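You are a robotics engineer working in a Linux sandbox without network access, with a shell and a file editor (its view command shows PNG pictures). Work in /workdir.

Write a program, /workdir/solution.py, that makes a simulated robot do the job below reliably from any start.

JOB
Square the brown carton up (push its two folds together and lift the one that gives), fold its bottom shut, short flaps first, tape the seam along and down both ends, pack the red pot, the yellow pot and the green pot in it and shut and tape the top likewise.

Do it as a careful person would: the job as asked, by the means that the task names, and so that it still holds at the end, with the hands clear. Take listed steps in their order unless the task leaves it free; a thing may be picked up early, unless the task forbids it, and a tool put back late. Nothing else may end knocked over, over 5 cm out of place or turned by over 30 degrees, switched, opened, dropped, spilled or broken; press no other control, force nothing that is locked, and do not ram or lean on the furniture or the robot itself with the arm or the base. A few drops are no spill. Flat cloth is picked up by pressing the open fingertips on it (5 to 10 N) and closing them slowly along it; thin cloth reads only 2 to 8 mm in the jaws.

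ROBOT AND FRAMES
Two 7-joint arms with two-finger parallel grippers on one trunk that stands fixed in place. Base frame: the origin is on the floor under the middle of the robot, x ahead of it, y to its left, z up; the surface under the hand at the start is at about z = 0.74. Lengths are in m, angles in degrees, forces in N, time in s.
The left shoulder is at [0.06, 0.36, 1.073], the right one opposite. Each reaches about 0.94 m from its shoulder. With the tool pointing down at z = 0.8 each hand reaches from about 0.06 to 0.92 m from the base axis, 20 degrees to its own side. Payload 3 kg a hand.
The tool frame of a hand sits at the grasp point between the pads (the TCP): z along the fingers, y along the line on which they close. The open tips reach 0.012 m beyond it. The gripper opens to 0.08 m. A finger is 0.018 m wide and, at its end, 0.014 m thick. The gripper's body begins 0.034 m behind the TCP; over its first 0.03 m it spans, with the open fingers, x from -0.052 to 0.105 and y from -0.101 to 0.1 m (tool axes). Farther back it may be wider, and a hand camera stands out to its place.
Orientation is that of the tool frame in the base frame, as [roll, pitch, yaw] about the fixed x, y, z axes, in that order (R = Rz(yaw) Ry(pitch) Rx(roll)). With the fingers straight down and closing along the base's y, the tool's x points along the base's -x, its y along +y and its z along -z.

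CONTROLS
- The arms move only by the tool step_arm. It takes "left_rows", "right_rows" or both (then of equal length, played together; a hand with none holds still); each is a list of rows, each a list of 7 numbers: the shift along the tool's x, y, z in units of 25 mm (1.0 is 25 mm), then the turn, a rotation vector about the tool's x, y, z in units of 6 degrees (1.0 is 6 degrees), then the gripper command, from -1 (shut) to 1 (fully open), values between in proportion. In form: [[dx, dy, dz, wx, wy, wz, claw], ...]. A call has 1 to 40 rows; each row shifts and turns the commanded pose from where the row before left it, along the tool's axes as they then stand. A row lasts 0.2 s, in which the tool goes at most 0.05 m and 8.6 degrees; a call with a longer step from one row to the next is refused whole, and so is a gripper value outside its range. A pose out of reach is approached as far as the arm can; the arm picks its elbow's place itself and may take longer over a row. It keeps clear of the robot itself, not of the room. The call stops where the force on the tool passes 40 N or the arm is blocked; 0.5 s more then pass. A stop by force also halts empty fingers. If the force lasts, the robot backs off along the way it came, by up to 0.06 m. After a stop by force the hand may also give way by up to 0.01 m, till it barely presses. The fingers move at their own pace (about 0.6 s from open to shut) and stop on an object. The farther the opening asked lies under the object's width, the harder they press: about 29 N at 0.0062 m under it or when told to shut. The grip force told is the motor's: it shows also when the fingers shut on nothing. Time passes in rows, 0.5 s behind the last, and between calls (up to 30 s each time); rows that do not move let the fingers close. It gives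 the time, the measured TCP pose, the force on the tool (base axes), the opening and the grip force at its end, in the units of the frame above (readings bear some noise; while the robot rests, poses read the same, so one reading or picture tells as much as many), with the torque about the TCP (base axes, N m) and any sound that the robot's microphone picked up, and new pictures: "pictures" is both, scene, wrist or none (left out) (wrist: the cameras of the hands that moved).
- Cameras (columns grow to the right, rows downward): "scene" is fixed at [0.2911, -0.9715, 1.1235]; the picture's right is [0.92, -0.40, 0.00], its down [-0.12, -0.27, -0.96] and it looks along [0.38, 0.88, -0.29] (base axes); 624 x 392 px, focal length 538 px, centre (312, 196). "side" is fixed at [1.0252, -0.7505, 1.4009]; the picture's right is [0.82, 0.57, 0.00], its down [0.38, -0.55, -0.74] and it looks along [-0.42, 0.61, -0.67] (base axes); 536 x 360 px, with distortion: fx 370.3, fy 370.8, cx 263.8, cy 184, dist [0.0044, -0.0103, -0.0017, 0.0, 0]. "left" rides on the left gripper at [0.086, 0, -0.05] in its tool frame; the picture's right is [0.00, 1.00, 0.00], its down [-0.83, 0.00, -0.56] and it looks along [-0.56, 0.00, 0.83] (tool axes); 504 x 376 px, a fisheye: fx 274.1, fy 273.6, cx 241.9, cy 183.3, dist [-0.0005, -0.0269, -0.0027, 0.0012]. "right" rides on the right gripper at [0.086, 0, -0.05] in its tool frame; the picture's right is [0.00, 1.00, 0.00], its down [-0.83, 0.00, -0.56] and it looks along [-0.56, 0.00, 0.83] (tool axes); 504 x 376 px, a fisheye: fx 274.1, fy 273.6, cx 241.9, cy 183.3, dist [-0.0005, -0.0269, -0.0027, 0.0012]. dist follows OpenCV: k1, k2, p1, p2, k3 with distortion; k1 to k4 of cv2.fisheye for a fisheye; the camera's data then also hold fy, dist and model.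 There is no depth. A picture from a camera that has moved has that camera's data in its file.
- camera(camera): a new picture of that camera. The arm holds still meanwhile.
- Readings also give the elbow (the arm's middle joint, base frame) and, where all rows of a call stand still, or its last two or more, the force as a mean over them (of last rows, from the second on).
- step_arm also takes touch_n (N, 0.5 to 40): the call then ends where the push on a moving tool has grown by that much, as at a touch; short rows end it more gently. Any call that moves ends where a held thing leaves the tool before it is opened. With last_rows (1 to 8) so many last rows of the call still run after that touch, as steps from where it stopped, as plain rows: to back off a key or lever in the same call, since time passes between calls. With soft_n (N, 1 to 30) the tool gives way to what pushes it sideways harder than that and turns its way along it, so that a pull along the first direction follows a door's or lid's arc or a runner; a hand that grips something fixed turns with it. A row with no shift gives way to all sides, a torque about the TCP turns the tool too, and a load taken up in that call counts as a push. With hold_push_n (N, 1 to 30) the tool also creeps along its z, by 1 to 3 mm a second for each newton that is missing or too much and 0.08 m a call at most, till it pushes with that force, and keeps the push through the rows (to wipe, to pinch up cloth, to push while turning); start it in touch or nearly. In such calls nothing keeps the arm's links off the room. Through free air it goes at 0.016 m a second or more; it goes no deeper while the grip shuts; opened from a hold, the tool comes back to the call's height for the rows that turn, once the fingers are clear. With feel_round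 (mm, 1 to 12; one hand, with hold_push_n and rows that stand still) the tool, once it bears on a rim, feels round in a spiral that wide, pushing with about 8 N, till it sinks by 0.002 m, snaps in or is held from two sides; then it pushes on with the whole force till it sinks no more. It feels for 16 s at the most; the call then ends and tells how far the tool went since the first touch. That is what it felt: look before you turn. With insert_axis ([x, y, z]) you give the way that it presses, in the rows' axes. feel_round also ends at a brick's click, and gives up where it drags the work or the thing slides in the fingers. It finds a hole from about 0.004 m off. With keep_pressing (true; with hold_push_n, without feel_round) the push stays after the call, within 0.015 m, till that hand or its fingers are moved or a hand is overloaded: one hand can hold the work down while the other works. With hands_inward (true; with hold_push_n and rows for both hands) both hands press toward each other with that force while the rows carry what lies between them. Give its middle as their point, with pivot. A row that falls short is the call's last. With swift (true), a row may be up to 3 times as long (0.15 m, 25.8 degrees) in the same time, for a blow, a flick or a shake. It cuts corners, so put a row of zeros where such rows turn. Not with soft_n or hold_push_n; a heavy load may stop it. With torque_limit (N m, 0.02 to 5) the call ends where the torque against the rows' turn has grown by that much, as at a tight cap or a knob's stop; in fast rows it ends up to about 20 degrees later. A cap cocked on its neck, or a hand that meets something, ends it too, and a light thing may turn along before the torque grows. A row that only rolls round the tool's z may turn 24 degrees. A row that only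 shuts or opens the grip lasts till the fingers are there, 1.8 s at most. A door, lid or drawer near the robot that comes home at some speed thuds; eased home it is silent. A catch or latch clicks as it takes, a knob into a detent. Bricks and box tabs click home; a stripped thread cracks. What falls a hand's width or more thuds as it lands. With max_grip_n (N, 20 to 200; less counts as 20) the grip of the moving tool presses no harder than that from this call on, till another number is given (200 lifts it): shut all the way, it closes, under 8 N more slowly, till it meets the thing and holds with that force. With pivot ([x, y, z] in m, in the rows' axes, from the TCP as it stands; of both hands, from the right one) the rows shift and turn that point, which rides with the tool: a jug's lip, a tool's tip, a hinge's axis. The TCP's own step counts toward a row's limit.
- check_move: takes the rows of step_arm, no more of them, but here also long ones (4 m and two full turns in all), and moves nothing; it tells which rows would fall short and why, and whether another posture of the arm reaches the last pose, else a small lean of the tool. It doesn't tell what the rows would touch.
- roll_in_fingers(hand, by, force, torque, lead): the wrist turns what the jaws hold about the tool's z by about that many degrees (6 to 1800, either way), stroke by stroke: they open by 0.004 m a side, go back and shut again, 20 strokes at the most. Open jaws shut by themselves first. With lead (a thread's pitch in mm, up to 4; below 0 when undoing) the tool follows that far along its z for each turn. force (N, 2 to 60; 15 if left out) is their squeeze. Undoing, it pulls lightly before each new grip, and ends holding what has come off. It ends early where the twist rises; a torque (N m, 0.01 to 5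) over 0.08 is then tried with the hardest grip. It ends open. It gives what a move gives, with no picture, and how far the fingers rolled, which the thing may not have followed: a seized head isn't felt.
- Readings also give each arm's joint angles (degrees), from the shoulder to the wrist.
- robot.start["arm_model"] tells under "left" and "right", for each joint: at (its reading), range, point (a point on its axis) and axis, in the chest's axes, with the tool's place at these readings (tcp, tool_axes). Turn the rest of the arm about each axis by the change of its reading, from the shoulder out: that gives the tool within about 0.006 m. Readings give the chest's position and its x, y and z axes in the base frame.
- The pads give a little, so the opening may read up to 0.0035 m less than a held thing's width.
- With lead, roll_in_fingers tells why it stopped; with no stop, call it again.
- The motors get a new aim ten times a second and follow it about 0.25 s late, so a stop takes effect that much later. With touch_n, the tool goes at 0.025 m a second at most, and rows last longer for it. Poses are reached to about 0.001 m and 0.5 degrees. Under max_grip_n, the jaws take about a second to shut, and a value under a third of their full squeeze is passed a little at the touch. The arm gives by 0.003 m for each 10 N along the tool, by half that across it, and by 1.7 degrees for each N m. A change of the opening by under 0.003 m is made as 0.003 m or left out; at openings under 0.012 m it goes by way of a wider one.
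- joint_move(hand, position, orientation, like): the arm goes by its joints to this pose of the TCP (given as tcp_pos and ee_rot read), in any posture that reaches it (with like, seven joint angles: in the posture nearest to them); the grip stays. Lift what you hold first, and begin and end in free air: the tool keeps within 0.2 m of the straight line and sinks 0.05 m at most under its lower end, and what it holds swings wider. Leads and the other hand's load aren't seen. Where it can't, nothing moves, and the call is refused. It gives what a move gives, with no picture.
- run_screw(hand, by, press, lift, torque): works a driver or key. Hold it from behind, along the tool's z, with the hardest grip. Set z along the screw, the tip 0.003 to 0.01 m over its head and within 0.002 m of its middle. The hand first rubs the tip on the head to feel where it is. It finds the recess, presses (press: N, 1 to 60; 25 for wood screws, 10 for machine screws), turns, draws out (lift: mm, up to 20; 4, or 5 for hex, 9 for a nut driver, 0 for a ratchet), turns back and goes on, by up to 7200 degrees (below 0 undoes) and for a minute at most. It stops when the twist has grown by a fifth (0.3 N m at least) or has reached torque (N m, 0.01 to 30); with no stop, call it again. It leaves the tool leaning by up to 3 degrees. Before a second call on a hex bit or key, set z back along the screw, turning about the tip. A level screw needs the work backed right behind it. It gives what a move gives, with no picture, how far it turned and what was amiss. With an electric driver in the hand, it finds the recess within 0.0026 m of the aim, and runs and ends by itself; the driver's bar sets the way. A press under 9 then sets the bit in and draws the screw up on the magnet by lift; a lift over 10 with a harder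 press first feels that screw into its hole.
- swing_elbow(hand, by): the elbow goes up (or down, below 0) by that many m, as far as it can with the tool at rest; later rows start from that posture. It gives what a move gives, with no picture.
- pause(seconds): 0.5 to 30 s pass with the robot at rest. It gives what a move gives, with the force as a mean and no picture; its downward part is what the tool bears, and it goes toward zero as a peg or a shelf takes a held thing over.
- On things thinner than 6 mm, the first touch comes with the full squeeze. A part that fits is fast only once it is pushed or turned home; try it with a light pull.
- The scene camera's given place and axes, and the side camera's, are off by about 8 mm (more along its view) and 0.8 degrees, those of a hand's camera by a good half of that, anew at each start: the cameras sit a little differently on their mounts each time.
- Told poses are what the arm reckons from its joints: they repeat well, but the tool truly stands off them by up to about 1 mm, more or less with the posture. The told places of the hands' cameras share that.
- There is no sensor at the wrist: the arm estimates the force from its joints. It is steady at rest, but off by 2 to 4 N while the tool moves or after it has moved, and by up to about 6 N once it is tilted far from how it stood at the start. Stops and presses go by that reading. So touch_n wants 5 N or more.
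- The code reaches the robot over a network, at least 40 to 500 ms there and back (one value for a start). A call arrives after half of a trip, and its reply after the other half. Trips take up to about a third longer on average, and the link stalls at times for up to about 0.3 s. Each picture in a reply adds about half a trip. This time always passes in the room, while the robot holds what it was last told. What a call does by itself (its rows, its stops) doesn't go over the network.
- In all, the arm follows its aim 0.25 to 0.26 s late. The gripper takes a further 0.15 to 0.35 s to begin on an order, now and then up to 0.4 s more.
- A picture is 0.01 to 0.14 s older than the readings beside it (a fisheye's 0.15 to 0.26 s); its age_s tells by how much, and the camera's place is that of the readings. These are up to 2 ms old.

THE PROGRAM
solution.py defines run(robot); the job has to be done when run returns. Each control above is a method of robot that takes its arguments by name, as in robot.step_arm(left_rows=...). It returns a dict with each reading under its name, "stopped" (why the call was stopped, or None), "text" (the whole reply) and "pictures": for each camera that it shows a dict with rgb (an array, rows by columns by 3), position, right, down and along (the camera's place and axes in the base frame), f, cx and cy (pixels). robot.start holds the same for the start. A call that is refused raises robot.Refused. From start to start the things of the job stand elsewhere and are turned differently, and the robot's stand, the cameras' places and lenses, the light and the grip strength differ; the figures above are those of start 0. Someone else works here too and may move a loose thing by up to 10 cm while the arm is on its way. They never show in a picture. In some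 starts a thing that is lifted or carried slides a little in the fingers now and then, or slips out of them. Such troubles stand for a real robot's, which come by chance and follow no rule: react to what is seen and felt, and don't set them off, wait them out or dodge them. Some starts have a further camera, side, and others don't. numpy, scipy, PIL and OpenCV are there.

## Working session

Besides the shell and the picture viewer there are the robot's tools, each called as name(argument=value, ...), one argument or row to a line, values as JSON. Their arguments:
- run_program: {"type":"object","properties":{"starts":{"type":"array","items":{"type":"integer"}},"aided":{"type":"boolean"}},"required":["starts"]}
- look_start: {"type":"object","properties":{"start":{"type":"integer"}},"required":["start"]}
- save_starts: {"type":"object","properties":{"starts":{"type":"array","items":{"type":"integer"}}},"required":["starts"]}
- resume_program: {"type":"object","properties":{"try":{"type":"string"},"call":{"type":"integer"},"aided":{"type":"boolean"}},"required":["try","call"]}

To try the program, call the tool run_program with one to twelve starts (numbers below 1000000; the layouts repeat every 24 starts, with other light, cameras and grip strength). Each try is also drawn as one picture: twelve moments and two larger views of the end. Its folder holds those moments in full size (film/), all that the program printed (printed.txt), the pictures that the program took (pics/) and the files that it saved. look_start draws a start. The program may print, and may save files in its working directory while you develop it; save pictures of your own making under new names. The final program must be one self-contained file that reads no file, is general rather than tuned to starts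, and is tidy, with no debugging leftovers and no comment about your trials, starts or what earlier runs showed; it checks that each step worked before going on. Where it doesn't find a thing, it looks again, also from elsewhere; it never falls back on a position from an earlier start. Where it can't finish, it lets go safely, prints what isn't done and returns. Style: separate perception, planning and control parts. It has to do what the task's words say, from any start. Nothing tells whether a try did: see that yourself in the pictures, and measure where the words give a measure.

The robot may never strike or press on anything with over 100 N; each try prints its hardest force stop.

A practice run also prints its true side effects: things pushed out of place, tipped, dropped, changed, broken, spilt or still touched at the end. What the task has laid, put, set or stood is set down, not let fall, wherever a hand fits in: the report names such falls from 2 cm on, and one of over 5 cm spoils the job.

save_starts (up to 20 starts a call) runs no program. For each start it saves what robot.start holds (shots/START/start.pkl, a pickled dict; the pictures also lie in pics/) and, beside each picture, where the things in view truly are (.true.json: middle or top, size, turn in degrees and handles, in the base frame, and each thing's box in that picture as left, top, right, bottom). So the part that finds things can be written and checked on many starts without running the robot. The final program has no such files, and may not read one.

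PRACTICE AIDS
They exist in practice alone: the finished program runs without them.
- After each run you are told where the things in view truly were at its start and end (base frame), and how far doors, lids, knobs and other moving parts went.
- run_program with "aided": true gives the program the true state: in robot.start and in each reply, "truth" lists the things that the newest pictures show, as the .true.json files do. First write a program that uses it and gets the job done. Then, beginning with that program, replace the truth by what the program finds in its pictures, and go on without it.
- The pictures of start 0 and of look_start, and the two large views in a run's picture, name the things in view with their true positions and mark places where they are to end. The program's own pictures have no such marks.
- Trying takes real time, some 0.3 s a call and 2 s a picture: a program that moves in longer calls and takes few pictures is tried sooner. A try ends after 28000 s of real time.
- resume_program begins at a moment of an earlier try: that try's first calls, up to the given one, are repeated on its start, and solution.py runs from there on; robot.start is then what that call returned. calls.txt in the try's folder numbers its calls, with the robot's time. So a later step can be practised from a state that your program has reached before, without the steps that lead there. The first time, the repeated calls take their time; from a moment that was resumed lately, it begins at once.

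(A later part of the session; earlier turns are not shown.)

```bash
cd /workdir && ls && cat build.sh && wc -l src/* dev/why.py dev/harness.py && tail -30 runs/048_start0/log.txt
```

```text
__pycache__
build.sh
data
dev
mk.sh
pics
runs
shots
solution.py
src
start0
tools
v
#!/bin/bash
# ./build.sh dev [LAST]  -> harness build ; ./build.sh -> final
cd /workdir
if [ "$1" = dev ]; then (cat src/[1-5]_*.py dev/why.py dev/harness.py; echo "LAST = ${2:-99}") > solution.py; else cat src/[1-6]_*.py > solution.py; fi
python3 -m py_compile solution.py && wc -l solution.py
  290 src/1_common.py
  301 src/2_perception.py
  686 src/3_planning.py
   74 src/4_control.py
  355 src/5_job.py
   20 dev/why.py
   93 dev/harness.py
 1819 total
  #73 122s move(plan["lift"], 0.025)                    l lag[ 0.2 -0.3  0.6] F[-0. -1. -0.] o54.5  
  #74 126s move(joined(plan, ["carry", "lower"]), 0.025 l lag[-0.3 -0.5  0. ] F[-0. -2. -1.] o54.5  
  #75 128s move(plan["set"], 0.005)                     l lag[ 0.3 -0.  -0.1] F[ 1. -0.  1.] o54.5  
  #76 130s grip(hand, 0.068)                            l lag[ 0.3 -0.  -0.1] F[ 1. -0.  0.] o68.5  
  #77 132s move(plan["off"])                            l lag[ 0.7 -0.1  0. ] F[ 0. -1.  1.] o68.5  
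  #78 135s swing(hand, ways[hand][0], route[-1])        l lag[ 0.7  0.1 -0.5] F[ 0. -1.  0.] o68.5   q [ 39.  -2.  -6. 110.   2.  67. -23.] dq1
  #79 136s move({hand: way[:1] for hand, way in ways.it l lag[ 0.5 -0.1 -0.3] F[-0. -1.  0.] o79.9  
  #80 camera left
  #81 camera right
    overlap 0.707
    find_pot red T(0.5241 0.2083 0.0) | [0.524, 0.21, 0.76]
  #82 camera left
  #83 camera right
    overlap 0.909
    find_pot yellow T(0.6149 0.1813 0.0) | [0.614, 0.18, 0.76]
  #84 camera left
  #85 camera right
    overlap 0.843
    find_pot green T(0.7950 0.1055 0.0) | [0.795, 0.105, 0.76]
== 2 lay the carton ready call 85
  #86 camera left
  #87 camera right
    overlap 0.977
    find_carton T(0.6481 -0.2508 -72.5 2.2) | front [0.647, -0.251, 0.742] yaw -72.0 tilt 0 bb=0 bt=0 fb=0 ft=0 lb=0 lt=0 rb=-0 rt=-0 rw=2
  #88 145s swing(hand, ways[hand][0], route[-1])        r lag[-0.3 -0.4  0. ] F[0. 2. 2.] o79.9   q [ 12.  27.  -8. 114.   6.  40. -18.] dq1
  #89 146s move({hand: way[:1] for hand, way in ways.it r lag[-0.2 -0.4 -0.4] F[0. 2. 2.] o79.9  
  #90 camera right
    overlap 0.990
  #91 FAIL step_arm a move was cut short: stopped in row 9 (right hand): the force on the tool passed its limit at 40 N (the readings are from after the stop); the commanded pose is now the measured one
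FAILED 2 lay the carton ready a move was cut short: stopped in row 9 (right hand): the force on the tool passed its limit at 40 N (the readings are from after the stop); the commanded pose is now the measured one
```

```bash
cd /workdir && cat src/1_common.py && cat src/2_perception.py
```

```text
"""Squares up a flat carton, tapes its bottom, packs three pots and tapes its top.

Parts: geometry and sizes, perception (hand cameras), planning (arms, room, places,
tool paths), control (the robot's calls) and the job that ties them together.
Lengths are in m, angles in degrees, and all places are in the base frame.
"""
import collections
import copy
import functools
import itertools
import math
from dataclasses import dataclass, field, replace

import cv2
import numpy as np
from scipy.spatial.transform import Rotation

# ======================================================================================
# Geometry and sizes
# ======================================================================================

X, Y, Z = np.eye(3)
HANDS = ("left", "right")
POTS = ("red", "yellow", "green")

TABLE = 0.74                                   # height of the table top
LENGTH, WIDTH, HEIGHT = 0.22, 0.15, 0.102      # inside of the carton
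CARD = 0.003                                   # thickness of its board
FLAP = 0.076                                   # from a flap's hinge to its free edge
SHORT_DROP = 0.004                             # the short flaps hinge that far under the rim
POT_RADIUS, POT_HEIGHT = 0.0275, 0.04
GUN_MIDDLE = TABLE + 0.029                     # height of the lying gun's middle plane
ROLL, ROLLER = (0.129, 0.027), (0.234, -0.032)  # ahead and left of the handle's middle
GUN_GRIP = 0.052                               # the grip, ahead of the handle's middle


class Failure(Exception):
    """A step did not work."""


def vec(*values):
    return np.array(values, float)


def unit(v):
    return np.asarray(v, float) / np.linalg.norm(v)


def sind(angle):
    return math.sin(math.radians(angle))


def cosd(angle):
    return math.cos(math.radians(angle))


def wrap(angle, period=360.0):
    return (angle + period / 2) % period - period / 2


def heading(yaw):
    """The level unit vector with that yaw."""
    return vec(cosd(yaw), sind(yaw), 0)


def yaw_of(v):
    return math.degrees(math.atan2(v[1], v[0]))


def at_height(point, z):
    return vec(point[0], point[1], z)


def apart(p, q):
    """The distance of two points as seen from above."""
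    return math.hypot(p[0] - q[0], p[1] - q[1])


def turn(axis, angle):
    return Rotation.from_rotvec(unit(axis) * angle, degrees=True).as_matrix()


def rotvec(matrix):
    return Rotation.from_matrix(matrix).as_rotvec()


def frame(z, x):
    """Axes (as columns) with that z and an x as near as can be to the given one."""
    z = unit(z)
    x = unit(x - z * np.dot(x, z))
    return np.column_stack([x, np.cross(z, x), z])


def leaning(toward, lean):
    """Tool axes with the camera on the side `toward` and the wrist leaning to that side."""
    return frame(-Z * cosd(lean) - toward * sind(lean), toward)


@dataclass
class Thing:
    """Something that lies or stands on the table."""
    x: float
    y: float
    yaw: float = 0.0

    @property
    def ahead(self):
        return heading(self.yaw)

    @property
    def left(self):
        return heading(self.yaw + 90)

    def point(self, ahead=0.0, left=0.0, z=TABLE):
        return vec(self.x, self.y, z) + ahead * self.ahead + left * self.left


@dataclass
class Tube(Thing):
    """The carton on its side: the middle of the wall beneath, with the right fold ahead."""
    skew: float = 2.3                          # 0 is flat and 90 square

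    def solids(self):
        slant = WIDTH / 2 * (self.ahead * cosd(self.skew) + Z * sind(self.skew))
        return carton_solids(self.point(z=TABLE + CARD) + slant, self.ahead, Z, self.left,
                             self.skew, [0] * 4, [0] * 4)

    def freedom(self):
        """The values that a fit may change, and by how much."""
        return vec(self.x, self.y, self.yaw, self.skew), vec(0.02, 0.02, 8, min(self.skew / 3, 10))

    def changed(self, values):
        return Tube(*values)


@dataclass
class Box(Thing):
    """The carton standing, with its seam ahead. Flap angles count inward from upright."""
    skew: float = 90.0
    closed_below: bool = False
    long_flaps: tuple = (0.0, 0.0)             # right, left
    short_flaps: tuple = (0.0, 0.0)            # far, near

    @property
    def rim(self):
        return TABLE + HEIGHT + (0.001 if self.closed_below else FLAP - 0.001)

    def solids(self):
        upper = [self.long_flaps[0], self.short_flaps[0], self.long_flaps[1], self.short_flaps[1]]
        solids = carton_solids(self.point(z=self.rim - HEIGHT / 2), self.ahead, self.left, Z,
                               self.skew, upper, [0] * 4)
        return [s for i, s in enumerate(solids) if i % 3 < 2 or not self.closed_below]

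    def freedom(self):
        """The values that a fit may change, and by how much."""
        values = vec(self.x, self.y, self.yaw, self.skew, *self.long_flaps, *self.short_flaps)
        return values, vec(0.02, 0.02, 8, 0.2 if self.closed_below else 8, 10, 10, 10, 10)

    def changed(self, values):
        return Box(*values[:4], self.closed_below, tuple(values[4:6]), tuple(values[6:]))


@dataclass
class Room:
    """The table's near edge, the walls at its sides and the leaflet that stands on it."""
    edge: float
    left: float
    right: float
    leaflet: Thing = None

    def region(self, margin):
        """The ranges of x and y in which things are looked for."""
        return (self.edge + margin, self.edge + 0.55), (self.right + margin, self.left - margin)

    def holds(self, points):
        """Whether the points lie over the table."""
        (near, far), (right, left) = self.region(0.01)
        x, y = points[..., 0], points[..., 1]
        return (x > near) & (x < far) & (y > right) & (y < left)


@dataclass
class Scene:
    """What is known of the room and of the loose things in it."""
    room: Room
    carton: Thing = None
    gun: Thing = None
    pots: dict = field(default_factory=dict)

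    def solids(self):
        pots = [solid for pot in self.pots.values() for solid in pot_solids(pot)]
        return self.carton.solids() + lying_gun_solids(self.gun) + pots


class Solid:
    """A convex prism: a ring of corners, swept along a vector."""

    def __init__(self, ring, sweep):
        self.corners = np.vstack([ring, ring + sweep])

    @classmethod
    def block(cls, corner, a, b, c):
        return cls(corner + np.array([0 * a, a, a + b, b]), c)

    @classmethod
    def cylinder(cls, foot, radius, height, axes=np.eye(3), sides=24):
        angles = np.arange(sides) * 2 * np.pi / sides
        ring = np.outer(np.cos(angles), axes[:, 0]) + np.outer(np.sin(angles), axes[:, 1])
        return cls(foot + radius * (1 + 3.3 / sides ** 2) * ring, height * axes[:, 2])

    def faces(self):
        """Outward normals and offsets: the sides, then the two ends."""
        k = len(self.corners) // 2
        ring = self.corners[:k]
        sides = np.roll(ring, -1, axis=0) - ring
        end = np.cross(sides[0], sides[1])
        normals = np.vstack([np.cross(sides, self.corners[k] - ring[0]), end, end])
        points = np.vstack([ring, ring[0], self.corners[k]])
        outward = np.sign(np.sum(normals * (points - self.corners.mean(axis=0)), axis=1))
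        normals *= (outward / np.linalg.norm(normals, axis=1))[:, None]
        return normals, np.sum(normals * points, axis=1)

    def outline(self, eye):
        """The edges, as pairs of corner numbers, that bound the solid as seen from there."""
        normals, offsets = self.faces()
        seen = normals @ eye > offsets
        k = len(self.corners) // 2
        i = np.arange(k)
        j = (i + 1) % k
        return np.vstack([np.c_[i, j][seen[i] != seen[k]],
                          np.c_[i + k, j + k][seen[i] != seen[k + 1]],
                          np.c_[j, j + k][seen[i] != seen[j]]])

    def range(self, eye, rays):
        """How far each ray goes till it meets the solid (infinite where it misses)."""
        normals, offsets = self.faces()
        rate = rays @ normals.T
        steps = (offsets - normals @ eye) / np.where(rate == 0, 1e-12, rate)
        enter = np.where(rate < 0, steps, 0).max(axis=-1)
        leave = np.where(rate >= 0, steps, np.inf).min(axis=-1)
        return np.where(enter < leave, enter, np.inf)


def carton_solids(middle, along, across, up, skew, upper, lower):
    """Walls and flaps; `upper` and `lower` hold four flap angles each, going round."""
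    slant = WIDTH * (along * cosd(skew) + across * sind(skew))
    first = middle - (LENGTH * along + slant) / 2
    corners = [first, first + LENGTH * along, first + LENGTH * along + slant, first + slant]
    hand = np.dot(np.cross(along, across), up)
    solids = []
    for i, start in enumerate(corners):
        side = corners[(i + 1) % 4] - start
        way = unit(side)
        out = hand * np.cross(way, up)
        solids.append(Solid.block(start - HEIGHT / 2 * up - 0.001 * way, side + 0.002 * way,
                                  HEIGHT * up, CARD * out))
        hinge = HEIGHT / 2 - SHORT_DROP * (i % 2)
        for end, angle in ((up, upper[i]), (-up, lower[i])):
            solids.append(Solid.block(
                start + 0.0027 * way + hinge * end, side - 0.0054 * way,
                FLAP * (end * cosd(angle) - out * sind(angle)),
                CARD * (out * cosd(angle) + end * sind(angle))))
    return solids


def pot_solids(pot, foot=TABLE):
    return [Solid.cylinder(pot.point(z=foot), POT_RADIUS - 0.0012, POT_HEIGHT - 0.01),
            Solid.cylinder(pot.point(z=foot + POT_HEIGHT - 0.01), POT_RADIUS, 0.01)]


def gun_solids(middle, axes):
    """Handle, roll and roller; the axes point ahead, to the roll's side and across."""
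    def place(*offsets):
        return middle + axes @ vec(*offsets)
    half = [(0.0065, -0.017), (0.0105, -0.013), (0.0105, 0.013), (0.0065, 0.017)]
    ring = [place(-0.058, sign * a, sign * b) for sign in (1, -1) for a, b in half]
    return [Solid(np.array(ring), 0.118 * axes[:, 0]),
            Solid.cylinder(place(*ROLL, -0.0255), 0.0528, 0.051, axes),
            Solid.cylinder(place(*ROLLER, -0.027), 0.012, 0.054, axes, sides=12)]


def lying_gun_solids(gun):
    return gun_solids(gun.point(z=GUN_MIDDLE), turn(Z, gun.yaw))


def leaflet_solids(leaflet):
    """The tent behind the middle of its front foot; ahead points away from the robot."""
    ring = np.array([leaflet.point(0, -0.21), leaflet.point(0.193, -0.21),
                     leaflet.point(0.0965, -0.21, TABLE + 0.265)])
    return [Solid(ring, 0.42 * leaflet.left)]


# ======================================================================================
# Perception
# ======================================================================================

def colour_masks(rgb):
    """The picture in units of the table's colour, and a mask for each colour of the job."""
    smooth = cv2.GaussianBlur(rgb.astype(np.float32), (0, 0), 0.8) + 2
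    blueness = np.log(smooth[..., 2] / smooth[..., 0])
    lit = smooth[..., 1] > 50
    table = np.median(smooth[lit & (blueness > np.percentile(blueness[lit], 95) - 0.08)], axis=0)
    light = np.log(smooth / table)
    red, blue, level = light[..., 0] - light[..., 1], light[..., 2] - light[..., 1], light[..., 1]
    masks = {
        "table": (np.abs(red) < 0.06) & (np.abs(blue) < 0.09) & (red - blue < 0.11) & (level > -1.2),
        "card": (red > 0.26) & (red < 0.5) & (blue < -0.34) & (blue > -0.68) & (level > -1.5),
        "red": (red > 0.55) & (blue > -0.65) & (red > -1.8 * blue),
        "yellow": (red > 0.05) & (red < 0.47) & (blue < -0.7),
        "green": (red < -0.17) & (blue < -0.25),
        "orange": (red > 0.47) & (blue < -0.6) & (red < -1.3 * blue),
        "white": (red > 0.03) & (red < 0.18) & (blue > -0.22) & (red - blue > 0.08) & (level > 0.05),
    }
    return rgb.astype(np.float32) / table, masks


class View:
    """A fisheye picture. `mount` is its camera's shared, learnt error of place and aim."""

    def __init__(self, picture, mount):
        self.image, self.masks = colour_masks(picture["rgb"])
        self.mount = mount
        self.told_eye = np.array(picture["position"], float)
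        told = np.array([picture["right"], picture["down"], picture["along"]], float)
        self.told_axes = Rotation.from_matrix(told).as_matrix()
        self.focal = vec(picture["f"], picture.get("fy", picture["f"]))
        self.centre = vec(picture["cx"], picture["cy"])
        self.lens = np.r_[np.asarray(picture["dist"], float)[::-1], 1.0]

    @property
    def eye(self):
        return self.told_eye + self.mount[:3] @ self.told_axes

    @property
    def axes(self):
        return Rotation.from_rotvec(self.mount[3:]).as_matrix() @ self.told_axes

    def project(self, points):
        local = (points - self.eye) @ self.axes.T
        radius = np.hypot(local[..., 0], local[..., 1]) + 1e-12
        angle = np.minimum(np.arctan2(radius, local[..., 2]), 1.6)
        bent = angle * np.polyval(self.lens, angle ** 2)
        return local[..., :2] * (bent / radius)[..., None] * self.focal + self.centre

    def rays(self, pixels):
        flat = (np.asarray(pixels, float) - self.centre) / self.focal
        bent = np.hypot(flat[..., 0], flat[..., 1]) + 1e-12
        angle = bent = np.minimum(bent, 1.3)
        for _ in range(8):
            angle = bent / np.polyval(self.lens, angle ** 2)
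        sideways = flat / (np.linalg.norm(flat, axis=-1, keepdims=True) + 1e-12) * np.sin(angle)[..., None]
        return np.concatenate([sideways, np.cos(angle)[..., None]], axis=-1) @ self.axes

    def on_level(self, pixels, z):
        rays = self.rays(pixels)
        return self.eye + rays * ((z - self.eye[2]) / np.minimum(rays[..., 2], -1e-3))[..., None]

    def sample(self, image, pixels):
        """Values between the pixels; zero outside the picture."""
        grid = np.atleast_3d(np.moveaxis(pixels, -1, 0)).astype(np.float32)
        values = cv2.remap(image.astype(np.float32), grid[0], grid[1], cv2.INTER_LINEAR)
        return values.reshape(pixels.shape[:-1] + image.shape[2:])

    def shows(self, colour, points):
        """Whether the picture has that colour where these points are."""
        return self.sample(self.masks[colour], self.project(points)) > 0.5

    def without(self, solids):
        """The view with no colours where these solids are."""
        hidden = np.zeros(self.image.shape[:2], np.uint8)
        for solid in solids:
            cv2.fillConvexPoly(hidden, cv2.convexHull(self.project(solid.corners).astype(np.int32)), 1)
        shown = cv2.dilate(hidden, np.ones((7, 7))) == 0
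        view = copy.copy(self)
        view.masks = {colour: mask & shown for colour, mask in self.masks.items()}
        return view


def covered(solids, eye, rays):
    return np.min([solid.range(eye, rays) for solid in solids], axis=0) < np.inf


def outline_samples(view, solids):
    """Points on the solids' common outline: weights of their corners, pixels and normals."""
    corners = np.vstack([solid.corners for solid in solids])
    weights, middles, ways, first = [], [], [], 0
    for solid in solids:
        for i, j in solid.outline(view.eye) + first:
            count = int(np.clip(np.linalg.norm(np.diff(view.project(corners[[i, j]]), axis=0)) / 5, 1, 40))
            share = (np.arange(count) + 0.5) / count
            block = np.zeros((count, len(corners)))
            block[:, i], block[:, j] = 1 - share, share
            weights.append(block)
            middles += [solid.corners.mean(axis=0)] * count
            ways += [unit(corners[j] - corners[i])] * count
        first += len(solid.corners)
    weights = np.vstack(weights)
    points = weights @ corners
    pixels = view.project(points)
    tangents = view.project(points + 1e-4 * np.array(ways)) - pixels
    normals = tangents[:, ::-1] * (1, -1) / (np.linalg.norm(tangents, axis=1, keepdims=True) + 1e-12)
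    inward = view.project(points + 1e-3 * (np.array(middles) - points)) - pixels
    normals *= -np.sign(np.sum(normals * inward, axis=1))[:, None]
    inside = np.all((pixels > 3) & (pixels < np.array(view.image.shape[1::-1]) - 4), axis=1)
    keep = inside & ~covered(solids, view.eye, view.rays(pixels + 0.3 * normals))
    return weights[keep], pixels[keep], normals[keep]


def find_edges(view, pixels, normals, reach):
    """For each outline point, how far along its normal the table begins, if it does."""
    offsets = np.arange(-reach - 4, reach + 5)
    line = pixels[:, None] + offsets[:, None] * normals[:, None]
    colours = view.sample(view.image, line)
    table = view.sample(view.masks["table"], line)
    slope = np.zeros(table.shape)
    slope[:, 1:-1] = np.linalg.norm(colours[:, 2:] - colours[:, :-2], axis=2)
    k = np.arange(4, len(offsets) - 4)
    fits = (table[:, k + 3] + table[:, k + 4] > 0.9) & (table[:, k - 1] + table[:, k - 2] < 0.8)
    peak = (slope[:, k] >= slope[:, k - 1]) & (slope[:, k] >= slope[:, k + 1]) & (slope[:, k] > 0.12)
    score = fits * peak * np.sqrt(slope[:, k]) / (1 + (offsets[k] / reach) ** 2)
    best, rows = k[score.argmax(axis=1)], np.arange(len(pixels))
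    before, top, after = (slope[rows, best + step] for step in (-1, 0, 1))
    return offsets[best] + 0.5 * (after - before) / (2 * top - before - after + 1e-9), score.max(axis=1) > 0


def fit_outline(build, start, slack, views, reaches=(16, 8, 4, 3, 3), mounts=()):
    """Adjusts a model's values till its outline lies on the edges seen against the table.

    `build` makes the solids from the values and `slack` says how far each may be off.
    The cameras' `mounts` are adjusted along with them. Gives the values and the share
    of the outline's edges that agree.
    """
    count = len(start)
    prior = np.concatenate([start] + [np.zeros(6) for _ in mounts])
    slack = np.concatenate([slack] + [np.repeat([0.004, 0.008], 3) for _ in mounts])
    values = np.concatenate([start, *mounts])

    def model(trial):
        for i, mount in enumerate(mounts):
            mount[:] = trial[count + 6 * i:count + 6 * i + 6]
        return build(trial[:count])

    def misses(trial, matches):
        corners = np.vstack([solid.corners for solid in model(trial)])
        return np.concatenate([np.sum((view.project(weights @ corners) - found) * normals, axis=1)
                               for view, weights, found, normals in matches])

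    agreement = 0.0
    for reach in reaches:
        solids, matches = model(values), []
        for view in views:
            weights, pixels, normals = outline_samples(view, solids)
            if len(pixels):
                shift, seen = find_edges(view, pixels, normals, reach)
                matches.append((view, weights[seen], (pixels + shift[:, None] * normals)[seen], normals[seen]))
        if sum(len(match[1]) for match in matches) < 8:
            return values[:count], 0.0
        error = misses(values, matches)
        slopes = np.column_stack([(misses(values + 0.001 * step, matches) - error) / 0.001
                                  for step in np.diag(slack)])
        change = np.zeros(len(values))
        for _ in range(8):
            trust = 1 / (1 + ((error + slopes @ change) / (0.2 * reach)) ** 2)
            change = -np.linalg.solve(slopes.T @ (slopes * trust[:, None]) + 4 * np.eye(len(values)),
                                      slopes.T @ (trust * error) + 4 * (values - prior) / slack)
        values = values + change * slack
        agreement = np.mean(np.abs(error + slopes @ change) < 1.5)
    model(values)
    return values[:count], agreement


def overlap(views, solids, colours, room):
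    """How well the solids cover what has these colours, and nothing of the bare table (0 to 1)."""
    right = wrong = 0
    for view in views:
        pixels = np.stack(np.meshgrid(*(np.arange(0, n, 3) for n in view.image.shape[1::-1])), axis=-1)
        inside = covered(solids, view.eye, view.rays(pixels))
        around = cv2.dilate(inside.astype(np.uint8), np.ones((11, 11))).astype(bool) & ~inside
        around &= room.holds(view.on_level(pixels, TABLE))
        coloured = np.any([view.masks[colour][::3, ::3] for colour in colours], axis=0)
        right += np.sum(inside & coloured)
        wrong += np.sum(inside & view.masks["table"][::3, ::3]) + np.sum(around & coloured)
    return right / (right + wrong + 15)


def search(views, marks, region, step, yaws):
    """The pose in the region at which marked points of a thing best show their colours."""
    xs, ys = (np.arange(low, high + step / 2, step) for low, high in region)
    places = np.stack(np.meshgrid(xs, ys, [0.0], indexing="ij"), axis=-1).reshape(-1, 1, 3)
    scores = np.zeros((len(yaws), len(places)))
    for view in views:
        for colour, points, weight in marks:
            votes = view.masks[colour].astype(np.float32)
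            if colour != "table" and weight > 0:
                votes -= view.masks["table"]
            for i, yaw in enumerate(yaws):
                scores[i] += weight * view.sample(votes, view.project(places + points @ turn(Z, yaw).T)).mean(axis=1)
    i, j = np.unravel_index(scores.argmax(), scores.shape)
    return Thing(*places[j, 0, :2], yaws[i])


def circle(x, y, z, radius, count=8):
    angles = np.arange(count) * 2 * np.pi / count
    return np.c_[x + radius * np.cos(angles), y + radius * np.sin(angles), np.full(count, z)]


def pose_of(thing):
    return vec(thing.x, thing.y, thing.yaw)


def find_room(views):
    """The table's near edge and its sides, and the leaflet."""
    xs, ys = np.arange(0.2, 1.0, 0.005), np.arange(-1.2, 0.9, 0.005)
    grid = np.stack(np.meshgrid(xs, ys, [TABLE], indexing="ij"), axis=-1)[:, :, 0]
    table = np.any([view.shows("table", grid) for view in views], axis=0).astype(np.uint8)
    table = cv2.morphologyEx(table, cv2.MORPH_OPEN, np.ones((7, 7))).astype(bool)
    if table.sum() < 4000:
        raise Failure("the table is not in view")
    edge = np.percentile(xs[table.argmax(axis=0)][table.any(axis=0)], 30)
    strip = table[(xs > edge + 0.03) & (xs < edge + 0.25)]
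    room = Room(edge + 0.005, np.median(ys[::-1][strip[:, ::-1].argmax(axis=1)]), np.median(ys[strip.argmax(axis=1)]))

    across = np.linspace(-0.2, 0.2, 11)
    face = np.array([(0.364 * up, side, TABLE + up) for up in (0.008, 0.03, 0.1) for side in across])
    before = np.array([(-0.012, side, TABLE) for side in across])
    beside = np.array([(ahead, side, TABLE) for ahead in (0, 0.03) for side in (-0.23, 0.23)])
    marks = [("white", face, 2), ("white", before, -1), ("table", beside, 1)]
    guess = search(views, marks, ((edge + 0.2, edge + 0.65), (room.right, room.left)), 0.015, np.arange(-24, 25, 6))
    values, _ = fit_outline(lambda v: leaflet_solids(Thing(*v)), pose_of(guess), vec(0.02, 0.03, 5), views, (8, 4, 3))
    if overlap(views, leaflet_solids(Thing(*values)), ["white"], room) > 0.5:
        room.leaflet = Thing(*values)
    return room


def find_pot(views, colour, scene):
    """The pot of that colour, if it stands on the table."""
    top = TABLE + POT_HEIGHT
    marks = [(colour, circle(0, 0, top, 0.021), 1), (colour, circle(0, 0, top, 0.04), -1),
             ("table", circle(0, 0, top, 0.04), 0.3), ("orange", circle(0, 0, top, 0.045), -1)]
    views = [view.without(lying_gun_solids(scene.gun)) for view in views] if scene.gun else views
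    guess = search(views, marks, scene.room.region(0.02), 0.007, [0])
    values, agreement = fit_outline(lambda v: pot_solids(Thing(*v)), pose_of(guess)[:2], vec(0.01, 0.01), views, (10, 5, 3, 3))
    pot = Thing(*values)
    return pot if agreement > 0.6 and overlap(views, pot_solids(pot), [colour], scene.room) > 0.7 else None


def find_gun(views, room):
    """The tape gun, if it lies on the table."""
    top = GUN_MIDDLE + 0.0255
    handle = np.array([(ahead, 0, GUN_MIDDLE + 0.012) for ahead in np.linspace(-0.05, 0.05, 5)])
    hub = vec(*ROLL, 0)
    roll = search(views, [("orange", circle(0, 0, top, 0.044), 1), ("red", circle(0, 0, top, 0.022), 1)],
                  room.region(0.03), 0.008, [0])
    middle = search(views, [("red", handle - hub, 1)], ((roll.x, roll.x), (roll.y, roll.y)), 1, np.arange(-180, 180, 2))
    start = vec(*middle.point(-hub[0], -hub[1])[:2], middle.yaw)
    values, agreement = fit_outline(lambda v: lying_gun_solids(Thing(*v)), start, vec(0.01, 0.01, 4), views, (10, 5, 3, 3))
    gun = Thing(*values)
    return gun if agreement > 0.55 and overlap(views, lying_gun_solids(gun), ["red", "orange"], room) > 0.75 else None


def find_carton(views, guesses, room, spread=0.14, turns=30, least=0.85):
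    """The carton in the best fitting of the guessed shapes, near the guessed place."""
    best = (0.0, None)
    for guess in guesses:
        solids = guess.solids()
        inner = np.vstack([0.9 * solid.corners + 0.1 * solid.corners.mean(axis=0) for solid in solids])
        inner = (inner[::3] - guess.point(z=0)) @ turn(Z, guess.yaw)
        place = search(views, [("card", inner, 1)], [(c - spread, c + spread) for c in (guess.x, guess.y)],
                       0.014, guess.yaw + np.arange(-turns, turns + 1, 7.5))
        start = replace(guess, x=place.x, y=place.y, yaw=place.yaw)
        values, agreement = fit_outline(lambda v: start.changed(v).solids(), *start.freedom(), views, (20, 12, 6, 4, 3, 3))
        found = start.changed(values)
        quality = overlap(views, found.solids(), ["card", "orange"], room)
        if quality > least and agreement > least - 0.45 and quality + 0.2 * agreement > best[0]:
            best = (quality + 0.2 * agreement, found)
    return best[1]


def calibrate(views, scene, mounts):
    """Learns the cameras' mounts from all that lies on the table, and sharpens its places."""
    colours = list(scene.pots)

    def things(v):
        pots = {colour: Thing(*v[6 + 2 * i:8 + 2 * i]) for i, colour in enumerate(colours)}
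        return replace(scene, carton=Tube(*v[:3]), gun=Thing(*v[3:6]), pots=pots)

    start = np.concatenate([pose_of(scene.carton), pose_of(scene.gun)]
                           + [pose_of(scene.pots[colour])[:2] for colour in colours])
    slack = vec(*[0.02, 0.02, 5] * 2, *[0.02, 0.02] * len(colours))
    values, agreement = fit_outline(lambda v: things(v).solids(), start, slack, views, (16, 10, 6, 4, 3, 3), mounts)
    return things(values), agreement
```

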